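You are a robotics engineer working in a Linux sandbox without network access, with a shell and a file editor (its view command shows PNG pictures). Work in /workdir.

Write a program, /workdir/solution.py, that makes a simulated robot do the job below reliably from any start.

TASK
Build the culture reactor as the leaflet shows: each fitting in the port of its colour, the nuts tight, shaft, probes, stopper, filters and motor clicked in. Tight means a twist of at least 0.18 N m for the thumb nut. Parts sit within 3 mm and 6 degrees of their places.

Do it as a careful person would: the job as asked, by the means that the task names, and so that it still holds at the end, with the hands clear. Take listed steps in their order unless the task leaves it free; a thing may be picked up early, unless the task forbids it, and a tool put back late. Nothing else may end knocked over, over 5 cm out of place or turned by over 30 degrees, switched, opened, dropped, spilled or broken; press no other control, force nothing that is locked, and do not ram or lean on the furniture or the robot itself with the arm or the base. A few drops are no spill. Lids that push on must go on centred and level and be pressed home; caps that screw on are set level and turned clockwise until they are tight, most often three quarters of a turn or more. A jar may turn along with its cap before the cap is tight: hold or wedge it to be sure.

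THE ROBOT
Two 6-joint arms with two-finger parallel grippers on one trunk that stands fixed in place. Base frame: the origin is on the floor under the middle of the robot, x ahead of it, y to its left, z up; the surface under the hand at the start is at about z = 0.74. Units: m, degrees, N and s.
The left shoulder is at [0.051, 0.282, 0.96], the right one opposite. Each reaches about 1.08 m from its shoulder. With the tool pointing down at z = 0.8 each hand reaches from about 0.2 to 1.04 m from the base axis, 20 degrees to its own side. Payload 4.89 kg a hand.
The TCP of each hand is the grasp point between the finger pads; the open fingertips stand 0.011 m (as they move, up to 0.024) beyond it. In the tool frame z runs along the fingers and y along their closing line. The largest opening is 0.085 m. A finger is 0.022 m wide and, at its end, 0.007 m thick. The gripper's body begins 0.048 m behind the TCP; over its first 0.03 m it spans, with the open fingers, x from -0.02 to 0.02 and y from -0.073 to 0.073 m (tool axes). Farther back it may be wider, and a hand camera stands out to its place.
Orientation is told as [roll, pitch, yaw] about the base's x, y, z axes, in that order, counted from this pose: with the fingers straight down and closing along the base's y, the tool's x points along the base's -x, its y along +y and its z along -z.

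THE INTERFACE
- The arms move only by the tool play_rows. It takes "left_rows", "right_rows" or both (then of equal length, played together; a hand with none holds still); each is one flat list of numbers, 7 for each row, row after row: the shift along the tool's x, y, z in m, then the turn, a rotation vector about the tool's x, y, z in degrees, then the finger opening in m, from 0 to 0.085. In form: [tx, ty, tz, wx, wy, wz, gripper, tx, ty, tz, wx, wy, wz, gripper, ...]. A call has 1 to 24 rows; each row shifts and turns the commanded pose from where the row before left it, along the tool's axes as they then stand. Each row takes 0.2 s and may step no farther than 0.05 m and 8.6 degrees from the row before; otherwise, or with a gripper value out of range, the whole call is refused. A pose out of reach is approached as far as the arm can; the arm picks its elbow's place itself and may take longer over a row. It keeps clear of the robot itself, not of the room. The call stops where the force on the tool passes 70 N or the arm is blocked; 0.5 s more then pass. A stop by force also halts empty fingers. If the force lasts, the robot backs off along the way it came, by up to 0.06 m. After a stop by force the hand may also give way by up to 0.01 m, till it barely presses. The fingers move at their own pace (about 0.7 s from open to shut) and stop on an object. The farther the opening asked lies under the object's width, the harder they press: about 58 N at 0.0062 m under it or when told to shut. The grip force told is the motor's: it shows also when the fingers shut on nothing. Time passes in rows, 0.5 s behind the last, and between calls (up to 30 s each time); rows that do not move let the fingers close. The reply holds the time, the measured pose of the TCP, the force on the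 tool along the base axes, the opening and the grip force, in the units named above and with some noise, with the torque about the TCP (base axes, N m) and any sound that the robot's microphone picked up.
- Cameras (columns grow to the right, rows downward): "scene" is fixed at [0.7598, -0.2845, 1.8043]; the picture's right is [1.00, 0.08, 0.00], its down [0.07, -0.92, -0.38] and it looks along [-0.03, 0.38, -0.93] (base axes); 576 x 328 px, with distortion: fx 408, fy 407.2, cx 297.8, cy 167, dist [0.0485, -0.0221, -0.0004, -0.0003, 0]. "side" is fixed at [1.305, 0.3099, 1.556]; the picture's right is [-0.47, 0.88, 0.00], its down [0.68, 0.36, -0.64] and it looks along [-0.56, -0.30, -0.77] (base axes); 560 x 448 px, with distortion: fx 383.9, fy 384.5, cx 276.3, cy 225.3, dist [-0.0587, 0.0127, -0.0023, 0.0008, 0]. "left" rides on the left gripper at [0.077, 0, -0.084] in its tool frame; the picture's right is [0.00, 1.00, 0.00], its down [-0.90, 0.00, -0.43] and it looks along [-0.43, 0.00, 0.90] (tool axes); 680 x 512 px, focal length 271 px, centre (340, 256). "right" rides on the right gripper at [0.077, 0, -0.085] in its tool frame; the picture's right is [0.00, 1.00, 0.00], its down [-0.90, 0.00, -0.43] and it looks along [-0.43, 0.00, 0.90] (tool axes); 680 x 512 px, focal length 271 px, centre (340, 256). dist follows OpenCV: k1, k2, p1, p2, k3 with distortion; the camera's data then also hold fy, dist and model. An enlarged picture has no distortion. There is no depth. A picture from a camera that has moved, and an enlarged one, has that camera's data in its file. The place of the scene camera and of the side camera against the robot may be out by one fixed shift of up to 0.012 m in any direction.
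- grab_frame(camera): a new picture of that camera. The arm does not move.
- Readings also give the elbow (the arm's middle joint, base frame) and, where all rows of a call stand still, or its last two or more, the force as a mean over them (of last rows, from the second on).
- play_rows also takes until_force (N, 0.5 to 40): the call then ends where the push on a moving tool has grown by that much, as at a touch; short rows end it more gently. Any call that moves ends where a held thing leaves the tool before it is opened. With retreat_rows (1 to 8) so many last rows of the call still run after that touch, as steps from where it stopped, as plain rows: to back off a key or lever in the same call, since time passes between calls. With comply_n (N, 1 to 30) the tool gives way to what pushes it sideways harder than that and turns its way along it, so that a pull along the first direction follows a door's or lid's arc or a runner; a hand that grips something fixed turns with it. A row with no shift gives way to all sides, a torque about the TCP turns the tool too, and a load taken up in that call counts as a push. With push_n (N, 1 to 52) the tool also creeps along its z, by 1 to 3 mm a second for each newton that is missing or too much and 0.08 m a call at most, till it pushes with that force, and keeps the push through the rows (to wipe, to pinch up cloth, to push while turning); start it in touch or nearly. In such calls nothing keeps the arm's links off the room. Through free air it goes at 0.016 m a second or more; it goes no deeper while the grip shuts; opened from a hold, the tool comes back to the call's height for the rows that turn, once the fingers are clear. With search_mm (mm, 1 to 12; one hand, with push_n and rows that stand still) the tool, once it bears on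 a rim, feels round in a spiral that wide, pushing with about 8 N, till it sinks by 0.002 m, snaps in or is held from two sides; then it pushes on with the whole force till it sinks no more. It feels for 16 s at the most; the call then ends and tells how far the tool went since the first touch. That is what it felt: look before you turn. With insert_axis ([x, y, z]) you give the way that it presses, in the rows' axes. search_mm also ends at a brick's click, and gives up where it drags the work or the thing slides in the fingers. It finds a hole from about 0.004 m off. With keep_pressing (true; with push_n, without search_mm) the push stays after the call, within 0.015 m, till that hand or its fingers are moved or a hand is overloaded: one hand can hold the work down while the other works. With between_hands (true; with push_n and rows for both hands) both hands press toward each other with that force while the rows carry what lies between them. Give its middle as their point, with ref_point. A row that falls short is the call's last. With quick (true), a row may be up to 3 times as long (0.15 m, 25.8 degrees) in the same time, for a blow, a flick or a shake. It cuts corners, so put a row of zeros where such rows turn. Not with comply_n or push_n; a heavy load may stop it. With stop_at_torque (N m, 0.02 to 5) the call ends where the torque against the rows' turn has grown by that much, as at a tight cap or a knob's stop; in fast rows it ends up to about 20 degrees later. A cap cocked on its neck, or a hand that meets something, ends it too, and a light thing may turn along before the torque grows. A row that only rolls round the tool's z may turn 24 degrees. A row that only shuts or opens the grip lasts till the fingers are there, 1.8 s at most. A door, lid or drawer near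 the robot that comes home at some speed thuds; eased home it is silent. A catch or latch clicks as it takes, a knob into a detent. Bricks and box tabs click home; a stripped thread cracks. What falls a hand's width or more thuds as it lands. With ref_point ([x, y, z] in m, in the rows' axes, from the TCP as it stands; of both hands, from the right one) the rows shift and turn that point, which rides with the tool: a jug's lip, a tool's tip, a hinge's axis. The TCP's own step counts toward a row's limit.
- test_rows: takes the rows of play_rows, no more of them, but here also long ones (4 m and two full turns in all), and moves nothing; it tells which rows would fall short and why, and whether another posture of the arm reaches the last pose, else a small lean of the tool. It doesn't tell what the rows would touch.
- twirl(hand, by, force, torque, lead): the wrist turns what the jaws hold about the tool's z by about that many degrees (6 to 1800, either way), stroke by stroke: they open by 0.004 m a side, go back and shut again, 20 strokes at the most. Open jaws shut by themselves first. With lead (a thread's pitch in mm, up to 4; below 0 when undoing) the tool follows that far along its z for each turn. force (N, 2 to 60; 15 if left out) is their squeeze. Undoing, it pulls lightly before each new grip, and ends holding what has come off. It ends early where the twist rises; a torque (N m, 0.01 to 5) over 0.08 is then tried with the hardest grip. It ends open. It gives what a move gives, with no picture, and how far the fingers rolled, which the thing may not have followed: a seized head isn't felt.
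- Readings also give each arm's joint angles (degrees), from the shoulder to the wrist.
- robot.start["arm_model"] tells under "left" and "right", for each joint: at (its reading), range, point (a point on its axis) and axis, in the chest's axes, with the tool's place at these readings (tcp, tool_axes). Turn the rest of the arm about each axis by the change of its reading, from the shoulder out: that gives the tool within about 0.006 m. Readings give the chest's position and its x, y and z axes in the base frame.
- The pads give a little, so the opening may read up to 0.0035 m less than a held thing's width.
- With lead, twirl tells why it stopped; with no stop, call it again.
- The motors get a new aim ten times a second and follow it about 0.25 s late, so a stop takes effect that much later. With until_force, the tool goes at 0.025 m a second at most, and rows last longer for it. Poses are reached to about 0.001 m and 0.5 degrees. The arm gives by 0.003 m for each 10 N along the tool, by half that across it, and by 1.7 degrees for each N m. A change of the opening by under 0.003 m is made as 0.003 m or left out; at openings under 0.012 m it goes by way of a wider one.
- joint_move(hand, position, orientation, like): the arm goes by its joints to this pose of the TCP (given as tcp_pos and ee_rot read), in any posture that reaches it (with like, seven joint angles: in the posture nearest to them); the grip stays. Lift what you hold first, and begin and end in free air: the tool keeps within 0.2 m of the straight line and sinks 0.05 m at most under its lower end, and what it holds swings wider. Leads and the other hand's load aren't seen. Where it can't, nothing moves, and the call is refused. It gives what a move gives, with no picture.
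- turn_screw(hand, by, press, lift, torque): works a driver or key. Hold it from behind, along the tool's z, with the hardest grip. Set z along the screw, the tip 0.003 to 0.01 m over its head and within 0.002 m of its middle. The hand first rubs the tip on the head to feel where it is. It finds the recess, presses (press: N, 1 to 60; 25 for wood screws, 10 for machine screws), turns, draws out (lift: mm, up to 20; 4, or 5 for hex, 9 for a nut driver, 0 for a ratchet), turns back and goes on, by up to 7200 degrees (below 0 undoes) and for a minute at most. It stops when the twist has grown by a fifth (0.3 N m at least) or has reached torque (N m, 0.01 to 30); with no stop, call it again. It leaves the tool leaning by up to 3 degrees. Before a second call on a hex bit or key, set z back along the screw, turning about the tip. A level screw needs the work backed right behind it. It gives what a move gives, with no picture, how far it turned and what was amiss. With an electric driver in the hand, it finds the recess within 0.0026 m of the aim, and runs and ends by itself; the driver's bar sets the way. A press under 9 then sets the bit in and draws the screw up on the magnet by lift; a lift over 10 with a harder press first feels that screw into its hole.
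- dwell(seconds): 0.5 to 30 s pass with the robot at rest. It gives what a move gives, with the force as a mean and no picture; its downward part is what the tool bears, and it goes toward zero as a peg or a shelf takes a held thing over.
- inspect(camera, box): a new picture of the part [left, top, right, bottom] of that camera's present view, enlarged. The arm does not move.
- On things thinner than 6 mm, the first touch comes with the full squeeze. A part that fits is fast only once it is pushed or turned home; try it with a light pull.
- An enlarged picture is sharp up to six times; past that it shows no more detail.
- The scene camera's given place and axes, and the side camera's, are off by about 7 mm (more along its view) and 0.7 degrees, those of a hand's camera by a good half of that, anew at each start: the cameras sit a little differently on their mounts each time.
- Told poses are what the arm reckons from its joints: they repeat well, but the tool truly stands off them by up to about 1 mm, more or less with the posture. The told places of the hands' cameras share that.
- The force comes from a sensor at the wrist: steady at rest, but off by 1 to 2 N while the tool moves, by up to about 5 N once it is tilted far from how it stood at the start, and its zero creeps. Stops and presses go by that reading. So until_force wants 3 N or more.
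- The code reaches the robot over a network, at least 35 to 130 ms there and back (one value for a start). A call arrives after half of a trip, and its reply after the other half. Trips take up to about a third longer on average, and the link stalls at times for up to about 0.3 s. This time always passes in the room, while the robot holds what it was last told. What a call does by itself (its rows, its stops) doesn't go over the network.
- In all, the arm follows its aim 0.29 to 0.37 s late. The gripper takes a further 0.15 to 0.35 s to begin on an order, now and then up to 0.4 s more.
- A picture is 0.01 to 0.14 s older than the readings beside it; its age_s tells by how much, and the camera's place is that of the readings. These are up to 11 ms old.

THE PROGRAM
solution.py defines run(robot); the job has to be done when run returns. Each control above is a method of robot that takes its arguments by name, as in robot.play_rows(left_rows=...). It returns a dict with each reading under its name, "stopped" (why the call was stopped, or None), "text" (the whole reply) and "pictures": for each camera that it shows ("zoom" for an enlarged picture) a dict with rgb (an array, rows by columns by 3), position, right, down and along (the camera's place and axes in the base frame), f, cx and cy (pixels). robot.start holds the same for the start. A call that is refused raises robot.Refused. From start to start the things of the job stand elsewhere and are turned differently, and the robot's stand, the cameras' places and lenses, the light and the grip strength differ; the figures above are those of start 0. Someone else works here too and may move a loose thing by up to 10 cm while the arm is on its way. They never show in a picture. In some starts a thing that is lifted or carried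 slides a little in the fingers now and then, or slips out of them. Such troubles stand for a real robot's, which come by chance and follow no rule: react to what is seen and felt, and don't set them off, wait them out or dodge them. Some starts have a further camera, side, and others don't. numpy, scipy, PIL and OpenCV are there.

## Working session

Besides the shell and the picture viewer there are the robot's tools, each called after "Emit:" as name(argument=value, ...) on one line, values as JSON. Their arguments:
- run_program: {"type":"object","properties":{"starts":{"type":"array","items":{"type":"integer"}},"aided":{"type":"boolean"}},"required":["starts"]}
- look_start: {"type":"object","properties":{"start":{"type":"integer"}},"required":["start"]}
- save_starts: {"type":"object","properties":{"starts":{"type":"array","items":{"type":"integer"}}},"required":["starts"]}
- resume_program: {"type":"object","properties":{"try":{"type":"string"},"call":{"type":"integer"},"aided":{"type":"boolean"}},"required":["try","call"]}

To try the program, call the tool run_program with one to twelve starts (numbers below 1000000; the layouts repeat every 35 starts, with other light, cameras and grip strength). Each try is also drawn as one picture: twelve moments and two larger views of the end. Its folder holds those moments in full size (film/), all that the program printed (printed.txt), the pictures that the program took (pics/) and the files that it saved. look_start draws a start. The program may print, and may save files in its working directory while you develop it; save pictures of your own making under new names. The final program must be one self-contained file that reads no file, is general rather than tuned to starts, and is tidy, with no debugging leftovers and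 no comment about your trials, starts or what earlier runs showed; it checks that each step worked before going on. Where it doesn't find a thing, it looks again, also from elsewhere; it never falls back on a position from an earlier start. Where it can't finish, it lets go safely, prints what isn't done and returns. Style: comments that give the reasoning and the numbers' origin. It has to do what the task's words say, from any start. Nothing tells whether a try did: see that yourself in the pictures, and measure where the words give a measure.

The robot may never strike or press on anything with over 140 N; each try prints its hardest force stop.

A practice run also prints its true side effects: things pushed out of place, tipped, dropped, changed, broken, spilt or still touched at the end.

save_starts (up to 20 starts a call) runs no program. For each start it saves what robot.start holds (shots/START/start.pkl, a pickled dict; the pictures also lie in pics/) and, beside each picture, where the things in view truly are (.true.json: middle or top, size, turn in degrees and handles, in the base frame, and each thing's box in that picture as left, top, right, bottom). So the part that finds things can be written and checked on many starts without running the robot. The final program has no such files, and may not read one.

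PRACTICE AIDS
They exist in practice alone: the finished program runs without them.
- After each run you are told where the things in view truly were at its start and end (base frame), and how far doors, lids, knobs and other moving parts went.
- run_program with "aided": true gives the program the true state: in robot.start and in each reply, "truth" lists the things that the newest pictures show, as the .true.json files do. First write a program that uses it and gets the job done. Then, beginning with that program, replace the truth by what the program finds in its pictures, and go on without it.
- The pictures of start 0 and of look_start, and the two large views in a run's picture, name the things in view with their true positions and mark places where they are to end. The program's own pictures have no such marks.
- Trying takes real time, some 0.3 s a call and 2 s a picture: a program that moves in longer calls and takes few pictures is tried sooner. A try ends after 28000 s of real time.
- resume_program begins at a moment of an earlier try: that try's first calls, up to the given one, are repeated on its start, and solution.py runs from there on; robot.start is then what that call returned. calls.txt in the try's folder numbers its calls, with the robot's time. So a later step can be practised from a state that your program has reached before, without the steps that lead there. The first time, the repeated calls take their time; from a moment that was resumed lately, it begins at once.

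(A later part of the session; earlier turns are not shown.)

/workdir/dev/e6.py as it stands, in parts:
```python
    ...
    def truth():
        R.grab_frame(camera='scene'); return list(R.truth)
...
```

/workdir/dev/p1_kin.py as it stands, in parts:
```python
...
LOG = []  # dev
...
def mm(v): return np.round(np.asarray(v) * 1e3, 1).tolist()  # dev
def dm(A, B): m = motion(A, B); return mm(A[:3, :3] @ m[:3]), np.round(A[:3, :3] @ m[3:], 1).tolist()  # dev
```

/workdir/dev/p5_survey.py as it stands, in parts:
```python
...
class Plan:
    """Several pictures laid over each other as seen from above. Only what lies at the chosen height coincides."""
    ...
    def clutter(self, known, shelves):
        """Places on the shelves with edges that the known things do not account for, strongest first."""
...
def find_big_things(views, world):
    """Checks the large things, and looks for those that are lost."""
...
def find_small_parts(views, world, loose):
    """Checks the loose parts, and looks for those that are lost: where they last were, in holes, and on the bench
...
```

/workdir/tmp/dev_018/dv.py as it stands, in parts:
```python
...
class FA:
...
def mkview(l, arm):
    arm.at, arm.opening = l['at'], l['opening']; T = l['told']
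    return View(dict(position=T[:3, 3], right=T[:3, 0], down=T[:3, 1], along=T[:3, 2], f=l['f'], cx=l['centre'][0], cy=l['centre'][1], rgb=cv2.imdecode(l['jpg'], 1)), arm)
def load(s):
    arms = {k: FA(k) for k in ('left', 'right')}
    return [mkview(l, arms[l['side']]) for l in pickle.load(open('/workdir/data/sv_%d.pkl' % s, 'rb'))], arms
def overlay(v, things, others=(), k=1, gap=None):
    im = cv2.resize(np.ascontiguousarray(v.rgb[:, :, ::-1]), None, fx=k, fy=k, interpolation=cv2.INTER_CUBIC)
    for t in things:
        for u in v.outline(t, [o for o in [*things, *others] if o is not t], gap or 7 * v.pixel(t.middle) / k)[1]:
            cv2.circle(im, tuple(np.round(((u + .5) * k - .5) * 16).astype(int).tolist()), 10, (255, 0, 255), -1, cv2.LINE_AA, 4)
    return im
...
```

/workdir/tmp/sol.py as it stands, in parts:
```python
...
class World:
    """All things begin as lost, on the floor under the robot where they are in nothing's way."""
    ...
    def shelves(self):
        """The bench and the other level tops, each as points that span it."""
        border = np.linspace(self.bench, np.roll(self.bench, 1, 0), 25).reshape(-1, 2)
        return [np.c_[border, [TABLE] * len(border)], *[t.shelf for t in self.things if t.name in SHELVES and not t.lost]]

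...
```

```bash
cd /workdir/dev; cat p4_arm.py; cat t7.py; cat t19.py; cat rep.sh; ls /workdir/log | tail -30; ls /workdir/data
```

```text
from p3_vision import *


# ---------------------------------------------------------------- one arm

class Trouble(Exception):
    """A step went wrong; it can be tried again after a new look."""


OPEN = 0.085
CAMERA = pose((0.077, 0, -0.084), np.array([[0, -0.903, -0.43], [1, 0, 0], [0, -0.43, 0.903]]))  # in the tool
PICTURE, FOCAL = np.array([680, 512]), 271
CRUISE = 1.12  # TCP height that passes over everything; the leaflet, the tallest thing, ends at 1.0
TIGHT, ROOMY = 3 * MM, 15 * MM  # room to keep when going straight up or down, and when travelling


def viewpoint(point, yaw, lean, off, distance):
    """The hand's pose from which the camera sees the point at that distance, `off` degrees from the tool's z
    toward the fingers."""
    axes = hand_axes(yaw, lean)
    ray = axes @ turn((0, 1, 0), -off) @ UP
    return pose(point - distance * ray - axes @ CAMERA[:3, 3], axes)


class Arm:
    def __init__(self, robot, side, world):
        self.robot, self.side, self.world = robot, side, world
        self.sign = 1 if side == 'left' else -1
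        self.linkage = Linkage((0.06, 0.42 * self.sign, 0.96))  # the first joint, from robot.start["arm_model"]
        self.home = pose((0.32, 0.55 * self.sign, 1.15), hand_axes(0))  # out of the other arm's way
        self.camera_fix, self.calibrated = np.eye(4), False  # how the camera sits off its told place
        self.held, self.hold = None, None  # the part in the fingers and its pose in the tool's frame
        self.heard, self.sag = '', np.zeros(6)
        self.read(robot.start)
        self.aim, self.grip = self.at, min(self.opening, OPEN)  # what the arm was last told

    def read(self, reply):
        axes = Rotation.from_euler('xyz', reply[self.side + '_ee_rot'], degrees=True).as_matrix() @ FINGERS_DOWN
        self.at = pose(reply[self.side + '_tcp_pos'], axes)
        self.force, self.torque = (np.array(reply[f'{self.side}_wrist_{what}']) for what in ('force', 'torque'))
        self.opening = reply[self.side + '_opening']
        self.heard += ' '.join(text for text in reply.get('text', '').split('\n') if 'heard' in text)
        if self.held:
            self.held.T = self.at @ self.hold
        return reply

    # ---- moving

    def play(self, path=(), grip=None, still=0, step=0.04, degrees=8.2, **options):
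        """Runs through the poses in rows of at most that step and turn. Gives the reason of an early stop."""
        self.grip = self.grip if grip is None else float(np.clip(grip, 0, OPEN))
        fine = [T for A, B in zip([self.aim, *path], path) for T in line(A, B, step / 4, degrees / 4)]
        rows, stopped = [], None
        for T, following in itertools.zip_longest(fine, fine[1:]):
            farther = np.full(6, np.inf) if following is None else motion(self.aim, following)
            if np.linalg.norm(farther[:3]) > step or np.linalg.norm(farther[3:]) > degrees:
                rows.append([*motion(self.aim, T), self.grip])
                self.aim = T
        rows += [[0] * 6 + [self.grip]] * still
        for k in range(0, len(rows), 24):
            flat = [round(float(value), 7) for row in rows[k:k + 24] for value in row]
            stopped = self.read(self.robot.play_rows(**{self.side + '_rows': flat}, **options))['stopped']
            if stopped:
                break
        if stopped: log('    stop', mm(self.at[:3, 3]), 'aim', dm(self.at, self.aim)[0], self.force, self.torque, stopped[:90])  # dev
        if stopped or 'push_n' in options:
            self.aim = self.at
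        if self.held and (self.opening < self.held.kind.width - 4 * MM or 'left the tool' in (stopped or '')):
            thing, self.held = self.held, None
            thing.T, thing.lost = standing(*thing.middle[:2]), True
            raise Trouble(f'the {thing.name} slipped out of the fingers')
        return stopped

    def move(self, path=(), **options):
        stopped = self.play(path, **options)
        if stopped:
            raise Trouble(stopped)

    def steer(self, T, **options):
        """Goes straight to a pose near by, allowing for how far the arm stands off its aim. Part of that is
        the joints' play, which comes out differently each time, so it is averaged over the last moves."""
        self.sag = (self.sag + motion(self.at, self.aim)) / 2
        log('    off', *dm(self.aim, self.at))  # dev
        return self.play([T @ pose(self.sag[:3], turn(self.sag[3:], np.linalg.norm(self.sag[3:])))], still=1, **options)

    def room(self, path, opening, ignore=()):
        """For each pose, how far the hand, its load and the wrist stay from everything else."""
        ignore = [*ignore, self.held]
        elbow, fore, first, second = self.linkage.chain(self.linkage.joints(path)[0])[0]
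        # Forearm and wrist are tubes 80 mm across, whose caps stand out a little beyond the joints.
        tubes = [(fore, elbow, (0.1, 0.2, 0.3, 0.45, 0.6)), (fore, first, (-0.15, 0.25, 0.65)),
                 (first, second, (-0.15, 0.3, 0.7, 1.15)), (second, path[:, :3, 3], (-0.08,))]
        balls = np.stack([a + k * (b - a) for a, b, shares in tubes for k in shares], 1)
        room = self.world.clearance(balls, ignore, 0.07).min(1) - 0.05
        return np.minimum(room, self.world.room(hand_shape(round(opening / MM)), path, ignore))

    def laden_room(self, path, opening):
        if not self.held:
            return self.room(path, opening)
        return np.minimum(self.room(path, self.opening), self.world.room(self.held.shape, path @ self.hold, [self.held]))

    def climb(self, T, z):
        """The poses from T up to that height, drawing back toward the shoulder only as far as the reach demands."""
        back = unit((self.linkage.foot - T[:3, 3]) * (1, 1, 0))
        path = np.tile(T, (max(math.ceil((z - T[2, 3]) / 0.01), 0) + 1, 1, 1))
        path[:, 2, 3] += 0.01 * np.arange(len(path))
        for k in range(1, len(path)):
            reached = self.linkage.joints(path[k:])[1]
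            if reached.all():
                break
            if not reached[0]:
                steps = np.tile(path[k], (14, 1, 1))
                steps[:, :3, 3] += np.outer(np.arange(1, 15) * 2 * MM, back)
                reached = self.linkage.joints(steps)[1]
                if not reached.any():
                    return path[:k]
                path[k:, :2, 3] = steps[reached.argmax(), :2, 3]
        return path

    def open_above(self, T, opening, ignore=(), least=TIGHT):
        """Whether the hand can come down to the pose from above."""
        path = self.climb(T, CRUISE)
        return all(self.room(part, opening, ignore).min() > least for part in (path[1:6], path[6:14], path[14::2]) if len(part))

    def go(self, T, grip=None):
        """Goes up, across and down to the pose, as low as leaves room. Empty fingers change their opening
        on the way across."""
        grip = self.grip if grip is None or self.held else grip
        top = max(self.aim[2, 3], T[2, 3])
        for z in (0, *np.arange(top, max(top, CRUISE) + 0.15, 0.04)):
            up, down = self.climb(self.aim, z), self.climb(T, z)
            across = self.linkage.sweep(up[-1], down[-1])
            openings = np.linspace(grip, self.grip, 1 + math.ceil(abs(grip - self.grip) / 0.025))
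            if any(self.laden_room(across[::-2], opening).min() < ROOMY for opening in openings):
                continue
            rooms = self.laden_room(up[::2], self.grip), self.laden_room(down[::2], grip)
            if all(room.min() > min(TIGHT / 2, room[0] - 1 * MM) for room in rooms):
                self.move(up[1:], step=0.03)
                self.move(across, grip=grip, step=0.025 if self.held else 0.04)  # what slips is not flung far
                self.move(down[-2::-1], step=0.03)
                self.sag = np.zeros(6)
                return
        raise Trouble('there is no clear way for the hand')

    def rise(self, by):
        """Rises out of a touch, and forgets what the touch may have left between the arm's aim and its place."""
        self.move(self.climb(self.aim, self.aim[2, 3] + by)[1:], step=0.02, still=1)
        log('    risen', *dm(self.aim, self.at))  # dev
        self.aim = self.at

    def park(self):
        if np.abs(self.aim - self.home).max() > 0.01:
            self.go(self.home)

    # ---- looking

    def picture(self, box):
        reply = self.robot.inspect(camera=self.side, box=[int(round(edge)) for edge in box])
        return View(reply['pictures']['zoom'], self)

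    def look(self, point, radius):
        """An enlarged picture that holds a ball of that radius round the point. It is taken once the arm is at
        rest, since a picture is older than the readings that tell the camera's place."""
        self.move(still=1)
        seen = apply(inverse(self.at @ CAMERA @ self.camera_fix), point)
        slant = np.linalg.norm(seen) / seen[2]  # things look stretched toward the picture's border
        half = PICTURE / 2 * np.clip(radius * FOCAL * slant / seen[2] / (PICTURE[1] / 2), 1 / 6, 1)
        middle = np.clip(seen[:2] / seen[2] * FOCAL + PICTURE / 2, half, PICTURE - half)
        return self.picture([*(middle - half), *(middle + half)])

    def sees(self, path, point, ignore):
        """From which of the poses the camera has a free line to the point."""
        eyes = (path @ CAMERA)[:, :3, 3]
        sight = point + unit(eyes - point)[:, None] * np.arange(0.012, 0.15, 0.006)[:, None]
        return self.world.clearance(sight, [*ignore, self.held], 0.01).min(1) > 3 * MM

    def peer(self, thing, point, radius, distance, yaw=None, slant=10):
        """Goes to where the camera sees the point from about that distance, yaw and slant, and takes a picture."""
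        yaw = bearing(-self.aim[:3, 0]) if yaw is None else yaw
        choices = np.array(list(itertools.product(range(0, 360, 15), (-20, 0, 20, 35), (0, 10, 25), (1, 1.4, 2))))
        poses = np.array([viewpoint(point, y, lean, off, distance * far) for y, lean, off, far in choices])
        y, lean, off, far = choices.T
        cost = np.abs(wrap(y - yaw)) / 6 + np.abs(lean) + np.abs(lean + off - slant) + 50 * far
        cost += 100 * ~self.sees(poses, point, [thing])
        order = [k for k in np.argsort(cost) if self.linkage.joints(poses[k])[1][0]]
        for k in order[:200]:
            if self.laden_room(poses[k:k + 1], OPEN)[0] > ROOMY and self.open_above(poses[k], OPEN):
                self.go(poses[k], grip=OPEN)  # open fingers hide the least
                return self.look(point, radius)
        raise Trouble(f'the camera cannot be brought to the {thing.name}')
"""offline planning check on a saved survey: which parts can go in directly, which need relocation"""
import os; os.environ['OMP_NUM_THREADS'] = os.environ['OPENBLAS_NUM_THREADS'] = '1'
from dv import *
from p7_job import *
import p1_kin, builtins, io, contextlib
from fake import Fake
cv2.setNumThreads(1)
def stock(s):
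    job = Job(Fake(s)); w = job.world
    try: state, w.bench = pickle.load(open('/workdir/data/s_%d.pkl' % s, 'rb'))
    except FileNotFoundError:
        V, arms = load(s); find_big_things(V, w); find_small_parts(V, w, [])
        state = [(t.name, t.T, t.lost, t.carrier and w.things.index(t.carrier)) for t in w.things]; pickle.dump((state, w.bench), open('/workdir/data/s_%d.pkl' % s, 'wb'))
    for t, (n, T, lost, c) in zip(w.things, state): t.T, t.lost, t.carrier = T, lost, None if c is None else w.things[c]
    return job
class Blank:
    def __init__(s, arm): s.arm = arm
def dry(job):
    H = Hand
    H.picture = lambda s, box: Blank(s); H.fit = lambda s, t, *a: (t.moved(t.T), 1); H.accept = lambda s, *a: None; H.study_hold = lambda s: None; H.sight = lambda s, seat: None; H.confirm = lambda s, *a: None; H.clicked = lambda s: s.heard == 'x'
    def mb(s, yaws):
        h, b = s.use(s.builder), s.base; top = b.T[:3, 3] + .11 * UP
        for k, y in enumerate(yaws): h.peer(b, top, .1, (.19, .28)[k % 2], bearing(top - h.linkage.foot) + y, (25, 10)[k % 2])
    Job.measure_base = mb; Job.find_lost = lambda s: None
    pick, press = H.pick, H.press
    def pk(s, t, g, v): s.robot.width = t.kind.width; return pick(s, t, g, v)
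    def pr(s, t): press(s, t); s.heard = 'x'
    if not hasattr(H, 'patched'): H.pick = pk; H.press = pr; H.patched = 1
    with contextlib.redirect_stdout(io.StringIO()):
        for st in job.stages(): st()
        job.builder.park()
if __name__ == '__main__':
    import p7_job; p7_job.ATTEMPTS = 2
    for s in map(int, sys.argv[1:]):
        job = stock(s); out = [t.name + ' LOST' for t in job.world.things if t.lost]; t0 = time.process_time()
        p1_kin.LOG[:] = [lambda *a: out.append(' '.join(map(str, (a[1][:5], a[2][5:]) if a[0] == 'pick' else ('MOVE', a[1][:5], a[2][0], a[4][5:]) if a[0] == 'relocate' else a))) if a[0] in ('relocate', 'draw', 'TROUBLE') or a[0] == 'pick' and a[2] != 'lean 0' else None]
        try: dry(job)
        except Trouble as e: out.append('FAIL ' + str(e))
        print(s, job.builder.side, 'cpu %.0f rows %d' % (time.process_time() - t0, job.builder.robot.n), ' | '.join(out), flush=True)
"""first surveys -> data/s_<layout>.pkl, then dry runs"""
from t7 import *
import glob, p7_job
def first(f):
    L = pickle.load(open(f, 'rb')); L = L[0] if isinstance(L, tuple) else L; arms = {k: FA(k) for k in ('left', 'right')}
    return [mkview(l, arms[l['side']]) for l in L]
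for f in sys.argv[1:]:
    s = int(f.split('start')[1].split('/')[0]) % 35; V = first(f); w = World(); t0 = time.process_time()
    find_big_things(V, w); find_small_parts(V, w, []); T = truth(s); out = []
    for t in w.things[1:]:
        c = [x for x in T if x['name'].endswith(t.name)]
        if t.lost: out.append(t.name + ' LOST')
        elif c and min(flat_distance(x['centre'], t.middle) for x in c) > (.02 if t.name == 'head plate' else .006): out.append(t.name + ' WRONG')
    left = Plan(V).clutter([t for t in w.things[1:] if not t.lost], w.shelves())
    pickle.dump(([(t.name, t.T, t.lost, t.carrier and w.things.index(t.carrier)) for t in w.things], w.bench), open('/workdir/data/s_%d.pkl' % s, 'wb'))
    print(s, 'cpu %.0f' % (time.process_time() - t0), *out, 'left', len(left), flush=True)
#!/bin/bash
# short report of the tries with this number
for d in /workdir/log/$1*; do echo "--- $(basename $d): $(grep '== stage' $d/log.txt | tail -1 | cut -c1-50) | $(tail -1 $d/log.txt)"; grep -E "TROUBLE|SEARCH|LOST|put down|Error|DONE|heard: [^s]|^p4_arm" $d/log.txt | cut -c1-${2:-150}; done
013_start9
014_start26
016_start26
018_start0
018_start22
018_start26
018_start3
018_start7
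018_start9
019_start11
019_start2
019_start22
019_start5
019_start7
019_start8
020_start12
020_start14
020_start17
020_start19
020_start20
021_start8
022_start10
022_start15
022_start16
022_start18
022_start21
022_start23
022_start24
022_start25
022_start6
fallen_020_start12.pkl
fallen_020_start14.pkl
fallen_020_start17.pkl
fallen_020_start19.pkl
fallen_020_start20.pkl
ov_16.pkl
ov_22.pkl
ov_9.pkl
s_0.pkl
s_1.pkl
s_10.pkl
s_11.pkl
s_12.pkl
s_13.pkl
s_14.pkl
s_15.pkl
s_16.pkl
s_17.pkl
s_18.pkl
s_19.pkl
s_2.pkl
s_20.pkl
s_21.pkl
s_22.pkl
s_23.pkl
s_24.pkl
s_25.pkl
s_26.pkl
s_3.pkl
s_4.pkl
s_5.pkl
s_6.pkl
s_7.pkl
s_8.pkl
s_9.pkl
sv_1.pkl
sv_13.pkl
sv_22.pkl
sv_26.pkl
sv_4.pkl
sv_9.pkl
w_1.pkl
w_13.pkl
w_22.pkl
w_26.pkl
w_4.pkl
w_9.pkl
```

```bash
cd /workdir/dev; ls /workdir/log/*/sv1.pkl | tr '\n' ' '; (./py t19.py /workdir/log/022_start23/sv1.pkl /workdir/log/022_start21/sv1.pkl /workdir/log/019_start22/sv1.pkl /workdir/log/019_start7/sv1.pkl > /workdir/tmp/o1.txt 2>&1 &  ./py t19.py /workdir/log/020_start17/sv1.pkl /workdir/log/020_start20/sv1.pkl /workdir/log/019_start11/sv1.pkl > /workdir/tmp/o2.txt 2>&1; wait); cat /workdir/tmp/o1.txt /workdir/tmp/o2.txt
```

```text
/workdir/log/018_start0/sv1.pkl /workdir/log/018_start22/sv1.pkl /workdir/log/018_start26/sv1.pkl /workdir/log/018_start3/sv1.pkl /workdir/log/018_start7/sv1.pkl /workdir/log/018_start9/sv1.pkl /workdir/log/019_start11/sv1.pkl /workdir/log/019_start2/sv1.pkl /workdir/log/019_start22/sv1.pkl /workdir/log/019_start5/sv1.pkl /workdir/log/019_start7/sv1.pkl /workdir/log/019_start8/sv1.pkl /workdir/log/020_start12/sv1.pkl /workdir/log/020_start14/sv1.pkl /workdir/log/020_start17/sv1.pkl /workdir/log/020_start19/sv1.pkl /workdir/log/020_start20/sv1.pkl /workdir/log/022_start10/sv1.pkl /workdir/log/022_start15/sv1.pkl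 /workdir/log/022_start16/sv1.pkl /workdir/log/022_start18/sv1.pkl /workdir/log/022_start21/sv1.pkl /workdir/log/022_start23/sv1.pkl /workdir/log/022_start24/sv1.pkl /workdir/log/022_start25/sv1.pkl /workdir/log/022_start6/sv1.pkl 23 cpu 55 steel impeller LOST spacer sleeve WRONG drive coupling WRONG left 2
21 cpu 45 left 0
22 cpu 53 left 0
7 cpu 41 left 0
17 cpu 49 left 1
20 cpu 45 left 0
11 cpu 69 left 6
```

```bash
cd /workdir/dev; cat p5_survey.py
```

```text
from p4_arm import *


# ---------------------------------------------------------------- finding things on the bench

class Plan:
    """Several pictures laid over each other as seen from above. Only what lies at the chosen height coincides."""
    CELL = 3 * MM

    def __init__(self, views, low=(0.15, -0.65), high=(1.4, 0.7)):
        self.views, self.low = views, np.array(low[:2])
        self.size = tuple(int(n) for n in (np.array(high[:2]) - self.low) / self.CELL)
        self.chromas, self.layers = [view.chroma() for view in views], {}

    def laid(self, images, z):
        """The images, one for each view, on the level z, and where each of them reaches."""
        maps, masks = [], []
        for view, image in zip(self.views, images):
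            lens = np.array([[view.f, 0, view.centre[0]], [0, view.f, view.centre[1]], [0, 0, 1]])
            level = np.array([[self.CELL, 0, self.low[0]], [0, self.CELL, self.low[1]], [0, 0, z], [0, 0, 1]])
            H = lens @ inverse(view.T)[:3] @ level
            ahead = np.add.outer(H[2, 1] * np.arange(self.size[1]), H[2, 0] * np.arange(self.size[0])) + H[2, 2] > 0
            both = cv2.warpPerspective(np.dstack([image, np.ones(image.shape[:2], np.float32)]), H, self.size,
                                       flags=cv2.INTER_LINEAR | cv2.WARP_INVERSE_MAP)
            maps.append(both[..., :-1])
            masks.append((both[..., -1:] > 0.99) & ahead[..., None])
        return np.array(maps), np.array(masks)

    def mean(self, images, z):
        maps, masks = self.laid(images, z)
        return (maps * masks).sum(0) / np.maximum(masks.sum(0), min(2, len(maps))).astype(np.float32)

    def colour(self, name, z):
        """How much each place looks like that colour; 'bench' is any bluish, 'other' any other colour."""
        if (name, z) not in self.layers:
            if name in COLOURS:
                images = [np.exp(-((c - np.float32(COLOURS[name])) ** 2).sum(2) / 0.18) for c in self.chromas]
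            else:
                blues = [c[..., 1] - c[..., 0] for c in self.chromas]  # the bench fills over a quarter of the pictures
                least = np.percentile([blue[::8, ::8] for blue in blues], 80) - 0.15
                images = [((blue > least) == (name == 'bench')).astype(np.float32) for blue in blues]
            self.layers[name, z] = self.mean([cv2.GaussianBlur(i, (0, 0), 1.5) for i in images], z)[..., 0]
        return self.layers[name, z]

    def grain(self, z):
        """As View.grain, for edges that lie on that level."""
        if z not in self.layers:
            maps, masks = self.laid([view.blurred(0.9) for view in self.views], z)
            total, count = 0, 0
            for image, mask in zip(maps, masks):
                mask = cv2.erode(mask.astype(np.uint8), np.ones((3, 3)))[..., None]
                total, count = total + edge_grain(image, 0.05) * mask, count + mask
            self.layers[z] = cv2.GaussianBlur(total / np.maximum(count, 2).astype(np.float32), (0, 0), 0.7)
        return self.layers[z]

    def cell(self, point):
        return (np.asarray(point)[..., :2] - self.low) / self.CELL

    def point(self, cell):
        return np.asarray(cell) * self.CELL + self.low

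    def hunt(self, marks, yaws, allowed):
        """The best place and turn for a pattern. `marks(yaw)` lists its (map, offset, weight)."""
        x, y, w, h = cv2.boundingRect(allowed.astype(np.uint8))
        best = -np.inf, None
        for yaw in yaws:
            score = np.zeros((h, w), np.float32)
            for layer, offset, weight in marks(yaw):
                middle = np.array([x + (w - 1) / 2, y + (h - 1) / 2]) + np.round(offset[:2] / self.CELL)
                cv2.scaleAdd(cv2.getRectSubPix(layer, (w, h), middle), weight, score, score)
            _, top, _, (u, v) = cv2.minMaxLoc(score, allowed[y:y + h, x:x + w].astype(np.uint8))
            if top > best[0]:
                best = top, standing(*self.point((x + u, y + v)), yaw=yaw)
        return best[1]

    def hunt_colours(self, spots, yaws, allowed):
        def marks(yaw):
            return [(self.colour(colour, round(TABLE + p[2], 3)), turn(UP, yaw) @ p, 1 / len(spots)) for p, colour in spots]
        return self.hunt(marks, yaws, allowed)

    def hunt_outline(self, corners, z, yaws, allowed):
        """As above, for a polygon of edges on one level."""
        grain = cv2.split(self.grain(z))
        sides = list(zip(corners, np.roll(corners, -1, 0)))
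        points = [(a + (b - a) * k, bearing(b - a) + 90) for a, b in sides
                  for k in np.linspace(0.1, 0.9, round(np.linalg.norm(b - a) / 0.012))]

        def marks(yaw):
            return [(grain[k], turn(UP, yaw)[:2, :2] @ p, heading(2 * (normal + yaw))[k] / len(points))
                    for p, normal in points for k in (0, 1)]
        return self.hunt(marks, yaws, allowed)

    def area(self, polygon, grown=0.0):
        mask = np.zeros(self.size[::-1], np.uint8)
        cv2.fillConvexPoly(mask, cv2.convexHull(np.round(self.cell(polygon)).astype(np.int32)), 1)
        if grown > 0:
            return cv2.distanceTransform(1 - mask, cv2.DIST_L2, 3) * self.CELL <= grown
        return cv2.distanceTransform(mask, cv2.DIST_L2, 3) * self.CELL > -grown

    def bench(self):
        """The corners of the rectangle round the large bluish patches."""
        blue = cv2.morphologyEx((self.colour('bench', TABLE) > 0.6).astype(np.uint8), cv2.MORPH_OPEN, np.ones((7, 7)))
        patches, _ = cv2.findContours(blue, cv2.RETR_EXTERNAL, cv2.CHAIN_APPROX_SIMPLE)
        least = max(map(cv2.contourArea, patches)) / 12
        return self.point(cv2.boxPoints(cv2.minAreaRect(np.concatenate([p for p in patches if cv2.contourArea(p) > least]))))

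    def clutter(self, known, shelves):
        """Places on the shelves with edges that the known things do not account for, strongest first."""
        images, places = [], []
        for view in self.views:
            plain = plain_parts(view, shelves[0], known)
            detail = ((view.blurred(0.6) - view.blurred(2.4)) ** 2).sum(2)  # shadows are too soft to show in this
            image = np.dstack([plain * detail / (detail + 0.1 + 10 * np.median(detail[::4, ::4])), plain])
            images.append(cv2.GaussianBlur(image, (0, 0), 1.2))
        for shelf in shelves:
            z, allowed = shelf[0, 2], self.area(shelf)
            maps, masks = self.laid(images, z + 0.012)
            edges, seen = cv2.split(cv2.GaussianBlur((maps * masks).sum(0), (0, 0), 8 * MM / self.CELL))
            density = edges / np.maximum(seen, 1.5)
            if shelf is shelves[0]:
                floor = np.median(density[allowed & (seen > 0.5)])
            peaks = (density == cv2.dilate(density, np.ones((11, 11)))) & (density > floor + 0.15) & allowed
            places += [(density[v, u] - floor, np.r_[self.point((u, v)), z]) for v, u in np.argwhere(peaks)]
        self.strengths = sorted([round(float(s), 2) for s, _ in places], reverse=True)  # dev
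        return [place for _, place in sorted(places, key=lambda place: -place[0])]


def plain_parts(view, bench, known):
    """Where the picture ought to show no edges: on the bench beside the known things, and on their broad tops."""
    plain = np.zeros(view.rgb.shape[:2], np.uint8)

    def paint(points, value):
        points = points[apply(inverse(view.T), points)[:, 2] > 0.03]
        if len(points):
            hull = cv2.convexHull(view.project(points).astype(np.int32))
            cv2.polylines(cv2.fillConvexPoly(plain, hull, value), [hull], True, 0, 3)
    paint(bench, 1)
    for thing in sorted(known, key=lambda thing: (thing.shelf if thing.name in SHELVES else thing.skin)[:, 2].max()):
        paint(thing.skin, 0)
        if thing.name in SHELVES:
            paint(thing.shelf, 1)
            holes = [shift_grid(r, r / 4) + (x, y, z) for x, y, z, r in thing.shape.rims]
            for points in holes + [p for p in thing.shape.pieces if p[:, 2].max() > (SHELVES[thing.name] + 1) * MM]:
                paint(apply(thing.T, points), 0)
    for points in view.hand.shape.pieces:
        paint(apply(view.hand.T, points), 0)
    return cv2.erode(plain, np.ones((11, 11))).astype(np.float32)


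BIG = ('base', 'head plate', 'rack', 'leaflet', 'holder')


def rectangle(length, width):
    return np.array([(-1, -1), (1, -1), (1, 1), (-1, 1)]) * [length / 2, width / 2]


def leaflet_spots():
    """Paper along the sheet's lower edge, bench before it and beside its ends."""
    along = np.linspace(-0.2, 0.2, 11)
    spots = [((x, 0.008, 0), 'other') for x in along] + [((x, -0.008, 0), 'bench') for x in along]
    for x, y in itertools.product((-1, 1), (0.02, 0.06, 0.1, 0.14)):
        spots += [((x * 0.2, y, 0), 'other'), ((x * 0.22, y, 0), 'bench')]
    return [(np.array(p), colour) for p, colour in spots]


def hunt_big_things(views, world, lost):
    """Finds the large things roughly. Gives each in one piece with all that it carries."""
    plan, side = Plan(views), bearing(world.bench[1] - world.bench[0])
    squarely = [side + quarter + skew for quarter in (0, 90, 180, 270) for skew in (-6, -3, 0, 3, 6)]
    free, wholes = plan.area(world.bench, -0.03), []
    for thing in world.apart_from(*lost):
        if thing.name in BIG:
            free[plan.area(thing.skin, 0.005)] = False
    # Each is hunted by what stands out most, then turned and shifted till its outline fits.
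    for thing in lost:
        whole, others = world.whole(thing)
        spots = [spot for spot in whole.shape.spots if spot[1] != 'black']
        if thing.name == 'leaflet':
            T, yaws, reach = plan.hunt_colours(leaflet_spots(), squarely, free), (-1.5, 0, 1.5), 12 * MM
        elif len(spots) < 12:
            low, high = thing.shape.box
            T = plan.hunt_outline(rectangle(*(high - low)[:2]), TABLE + high[2], range(0, 180, 4), free)
            yaws, reach = (-2, 0, 2, 178, 180, 182), 6 * MM
        else:
            T = plan.hunt_colours(spots, range(0, 360, 6), free)
            yaws, reach = (range(0, 360, 5), 2 * MM) if thing.name == 'base' else ((-4, 0, 4), 6 * MM)
        near = [view for view in views if view.inside(view.project(apply(T, whole.shape.ball[0])))]
        others = [t for t in others if not t.lost]
        whole.T = best_poses(whole, spins(T, yaws), near, others, shift_grid(reach, 2 * MM), 2 * MM)[0]
        world.move(thing, whole.T)
        thing.lost = False
        wholes.append(whole)
        free[plan.area(whole.skin, 0.01)] = False
    return wholes


def align_cameras(views, things):
    """Finds roughly how far the two cameras sit aside on their mounts: by as much as makes all pictures show
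    each thing in one place. An offset of the camera shows as the opposite shift of the thing."""
    step, arms = 2 * MM, list({view.arm: None for view in views})
    field = np.mgrid[:1, -18:19, -18:19][::-1].reshape(3, -1).T * step
    asides, shifts = shift_grid(0.018, step), shift_grid(0.016, step)
    unlikely = 0.01 * (np.linalg.norm(asides, axis=1) / 0.005) ** 2  # against metres of outline that fit
    total = -np.add.outer(unlikely, unlikely)
    for thing in things:
        scores = {arm: np.zeros((len(shifts), len(asides)), np.float32) for arm in arms}
        for view in views:
            score, length = agreement(thing, [view], [t for t in things if t is not thing], field, step)
            seen = shifts[:, None] - asides @ view.T[:3, :3].T
            scores[view.arm] += sample(np.float32(length * score.reshape(37, 37)), seen[..., :2] / step + 18)
        total += functools.reduce(np.maximum, map(np.add.outer, *scores.values()))
    for arm, k in zip(arms, np.unravel_index(total.argmax(), total.shape)):
        arm.camera_fix = arm.camera_fix @ pose(asides[k])


def find_big_things(views, world):
    """Checks the large things, and looks for those that are lost."""
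    things = [world.one(name) for name in BIG if not world.one(name).carrier]
    for thing in things:
        if not thing.lost and thing.name != 'leaflet':
            whole, others = world.whole(thing)
            score, length = agreement(whole, views, others, tolerance=1.5 * MM)
            log('  check', thing.name, '%.2f' % score[0], mm(length))  # dev
            thing.lost = score[0] < 0.2
    lost = [thing for thing in things if thing.lost]
    if world.bench is None:
        world.bench = Plan(views).bench()
        align_cameras(views, [whole for whole in hunt_big_things(views, world, lost) if whole.name != 'leaflet'])
        world.bench = Plan(views).bench()
    wholes = hunt_big_things(views, world, lost)
    arms = [] if len(lost) < len(BIG) else list({view.arm: None for view in views})  # few things tell too little
    reaches = (6 * MM, 4 * MM, 2.5 * MM, 1.5 * MM, 1 * MM)
    refine({whole: freedom(5 * MM, yaw=3) for whole in wholes}, views, [], reaches, arms)
    for thing, whole in zip(lost, wholes):
        world.move(thing, whole.T)


def poses_on(place, kind, tilts):
    """The part's poses with its middle over the place and its lowest point on that level: for each tilt of its
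    axis, turned all round in steps that move its outline by some 6 mm."""
    step = next(a for a in (15, 10, 6, 4) if math.radians(a) * kind.shape.ball[1] < 6 * MM or a == 4)
    corners, poses = kind.shape.outline(UP, 2 * MM)[0], []
    for tilt in tilts:
        upright = not 5 < tilt < 175
        for spin in range(0, 1 if upright else kind.period or 1, 20):
            R = turn((0, 1, 0), tilt) @ turn(UP, spin)
            rest = pose((-R[0, 2] * kind.length / 2, 0, -(corners @ R[2]).min()), R)
            poses += [standing(*place, yaw) @ rest for yaw in range(0, kind.period or step if upright else 360, step)]
    return poses


def nearest_views(views, point, others, count):
    """The views that show the point best."""
    def shows(view):
        return view.inside(view.project(point), 0.025 / view.pixel(point)) and view.unhidden(point[None], others)[0]
    return sorted(filter(shows, views), key=lambda view: angle(view.T[:3, 3] - point, UP))[:count]


def evidence(thing, views, others):
    """How much speaks for a part: what its agreement has over that of a wrong part on the same spot, weighted by
    the length of its outline."""
    score, length = agreement(thing, views, others, tolerance=0.6 * MM)
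    return (score[0] - 0.25) * math.sqrt(length)


def fit_part(name, poses, views, others, reach, leaning=False):
    """The part in the best of the poses, shifted by up to `reach`. A rough fit may favour the wrong tilt, so the
    best poses of each tilt are refined. A leaning part may also tilt further and lie higher."""
    model, trials = Thing(name, KINDS[name].shape, poses[0]), []
    step = max(1.5 * MM, reach / 16)
    for _, group in itertools.groupby(poses, lambda T: round(T[2, 2], 3)):
        group = list(group)
        for T in best_poses(model, group, views, others, shift_grid(reach, step), 0.8 * step)[:min(len(group) // 8 + 1, 4)]:
            trials.append(model.moved(T))
            room = freedom(2 * MM, 3 * MM, 6, 6) if leaning else freedom(2 * MM, yaw=6)
            refine({trials[-1]: room}, views, others, (3 * MM, 2 * MM, 1 * MM) if leaning else (2 * MM, 1 * MM))
    return max(trials, key=lambda trial: evidence(trial, views, others))


def holes_for(thing, world):
    """The holes that the part could stand in: what they are in, and its pose there."""
    rack, holder = world.one('rack'), world.one('holder')
    if thing.name == 'filter':  # on its cone, 10 mm from its end
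        return [(holder, holder.T @ pose(np.array([x, 0, HOLDER_TOP - 10]) * MM)) for x, _ in HOLDER_HOLES]
    return [(rack, rack.T @ rack_place(name)) for name in RACK if thing.name in RACK]


def find_small_parts(views, world, loose):
    """Checks the loose parts, and looks for those that are lost: where they last were, in holes, and on the bench
    as the kit is laid out. Gives those that it found."""
    def trial(name, poses, point, reach, carrier=None):
        near = nearest_views(views, point, known, 3)
        seen = fit_part(name, poses, near, known, reach)
        seen.carrier = carrier
        return evidence(seen, near, known), seen

    def in_place(thing, carrier, T):
        return trial(thing.name, [T], thing.moved(T).middle + thing.shape.ball[1] * UP, 3 * MM, carrier)
    known = [t for t in world.things[1:] if not t.lost and t not in loose]
    for thing in loose:
        thing.lost = thing.lost or in_place(thing, None, thing.T)[0] < 0.03
    wanted, known, plan = [t for t in world.things if t.lost], [t for t in world.things[1:] if not t.lost], Plan(views)
    trials = [in_place(t, *where) for t in wanted for where in [(t.carrier, t.T), *holes_for(t, world)]]
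    for place, name in itertools.product(plan.clutter(known, world.shelves()[:1])[:30], {t.name for t in wanted}):
        kind = KINDS[name]
        poses = poses_on(place, kind, kind.rests[:1] if name in RACK else [kind.tilt])
        trials.append(trial(name, poses, place + 0.012 * UP, max(16 * MM, kind.length / 2)))
    trials = sorted([trial for trial in trials if trial[0] > 0.03], key=lambda trial: -trial[0])

    @functools.cache
    def apart(a, b):
        return a.shape.distance(apply(inverse(a.T), b.middle[None]), 0.01)[0] > 8 * MM

    def consistent(first):
        chosen = []
        for gain, seen in [first, *trials]:
            missing = sum(t.name == seen.name for t in wanted) - sum(t.name == seen.name for _, t in chosen)
            if missing and all(apart(other, seen) for _, other in chosen):
                chosen.append((gain, seen))
        return chosen
    # The hub of an impeller may fit the sleeve better than the sleeve does, so it is the sum that counts.
    for gain, seen in max(map(consistent, trials), key=lambda chosen: sum(gain for gain, _ in chosen), default=[]):
        thing = next(t for t in wanted if t.lost and t.name == seen.name)
        thing.T, thing.carrier, thing.lost = seen.T, seen.carrier, False
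        log('  found', thing.name, mm(thing.middle), 'tilt %.0f gain %.3f' % (thing.tilt, gain))  # dev
    return [t for t in wanted if not t.lost]
```

```bash
cd /workdir/dev; cat > t22.py <<'E'
from t7 import *
import p1_kin
def first(f):
    L = pickle.load(open(f, 'rb')); L = L[0] if isinstance(L, tuple) else L; arms = {k: FA(k) for k in ('left', 'right')}
    return [mkview(l, arms[l['side']]) for l in L]
f = sys.argv[1]; s = int(f.split('start')[1].split('/')[0]) % 35; V = first(f); w = World()
p1_kin.LOG[:] = [print]
find_big_things(V, w)
for a in {v.arm for v in V}: print(a.side, dm(np.eye(4), a.camera_fix))
print('clutter', mm(Plan(V).clutter([t for t in w.things[1:] if not t.lost], w.shelves()[:1])))
find_small_parts(V, w, [])
for x in truth(s): print(x['name'], mm(x['centre']), x['tilt'])
for t in w.things[1:]:
    if t.name in BIG: print(t.name, mm(t.middle))
ims = [overlay(v, [t for t in w.things[1:] if not t.lost], []) for v in V]
for k, im in enumerate(ims): cv2.imwrite('/workdir/tmp/v%d.png' % k, im)
print(len(ims), ims[0].shape)
cv2.imwrite('/workdir/tmp/a.png', np.vstack([np.hstack([cv2.resize(i, (480, 361)) for i in ims[k:k + 4]]) for k in (0, 4, 8)]))
E
./py t22.py /workdir/log/022_start23/sv1.pkl
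```

```text
left ([6.7, 3.9, 6.2], [0.2, 0.5, -0.0])
right ([4.9, 2.8, 8.3], [0.2, -0.9, -0.7])
clutter [[915.0, -26.0, 740.0], [804.0, 436.0, 740.0], [540.0, -194.0, 740.0], [696.0, 205.0, 740.0], [504.0, -11.0, 740.0], [585.0, 61.0, 740.0], [945.0, 352.0, 740.0], [531.0, -41.0, 740.0], [906.0, -104.0, 740.0], [867.0, -143.0, 740.0], [885.0, -125.0, 740.0], [846.0, 286.0, 740.0], [753.0, 232.0, 740.0], [561.0, 274.0, 740.0]]
  found spacer sleeve [542.0, -191.9, 750.0] tilt 0 gain 0.192
  found plastic impeller [803.0, 436.0, 749.5] tilt 0 gain 0.247
  found thumb nut [756.9, 232.6, 749.0] tilt 0 gain 0.196
  found thumb nut [949.4, 355.8, 749.0] tilt 0 gain 0.174
  found blanking stopper [696.6, 203.2, 748.8] tilt 90 gain 0.173
  found filter [582.3, 58.9, 752.3] tilt 90 gain 0.151
  found thumb nut [849.7, 287.2, 749.0] tilt 0 gain 0.121
  found drive coupling [531.2, -43.3, 749.0] tilt 0 gain 0.117
  found motor [884.2, -120.5, 759.0] tilt 90 gain 0.103
  found filter [505.1, -11.2, 752.3] tilt 90 gain 0.087
reactor base [826.0, 112.0, 806.0] 0
steel impeller [912.0, -26.0, 750.0] 0
spacer sleeve [530.0, -44.0, 750.0] 0
plastic impeller [804.0, 436.0, 750.0] 0
drive coupling [538.0, -195.0, 749.0] 0
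head plate [1034.0, 273.0, 752.0] 0
air pipe [707.0, -83.0, 804.0] 0
vent condenser [706.0, -16.0, 787.0] 0
stirrer shaft [675.0, -115.0, 804.0] 0
thumb nut [947.0, 355.0, 749.0] 0
thumb nut [848.0, 287.0, 749.0] 0
thumb nut [756.0, 232.0, 749.0] 0
acidity probe [673.0, -49.0, 799.0] 0
oxygen probe [740.0, -50.0, 799.0] 0
temperature probe [641.0, -82.0, 794.0] 0
blanking stopper [696.0, 203.0, 749.0] 90
rack [691.2, -66.5, 759.0]
base [827.7, 112.1, 806.0]
leaflet [1199.5, 102.6, 869.7]
holder [640.5, 17.5, 749.0]
head plate [1035.3, 273.4, 752.0]
12 (512, 680, 3)
```

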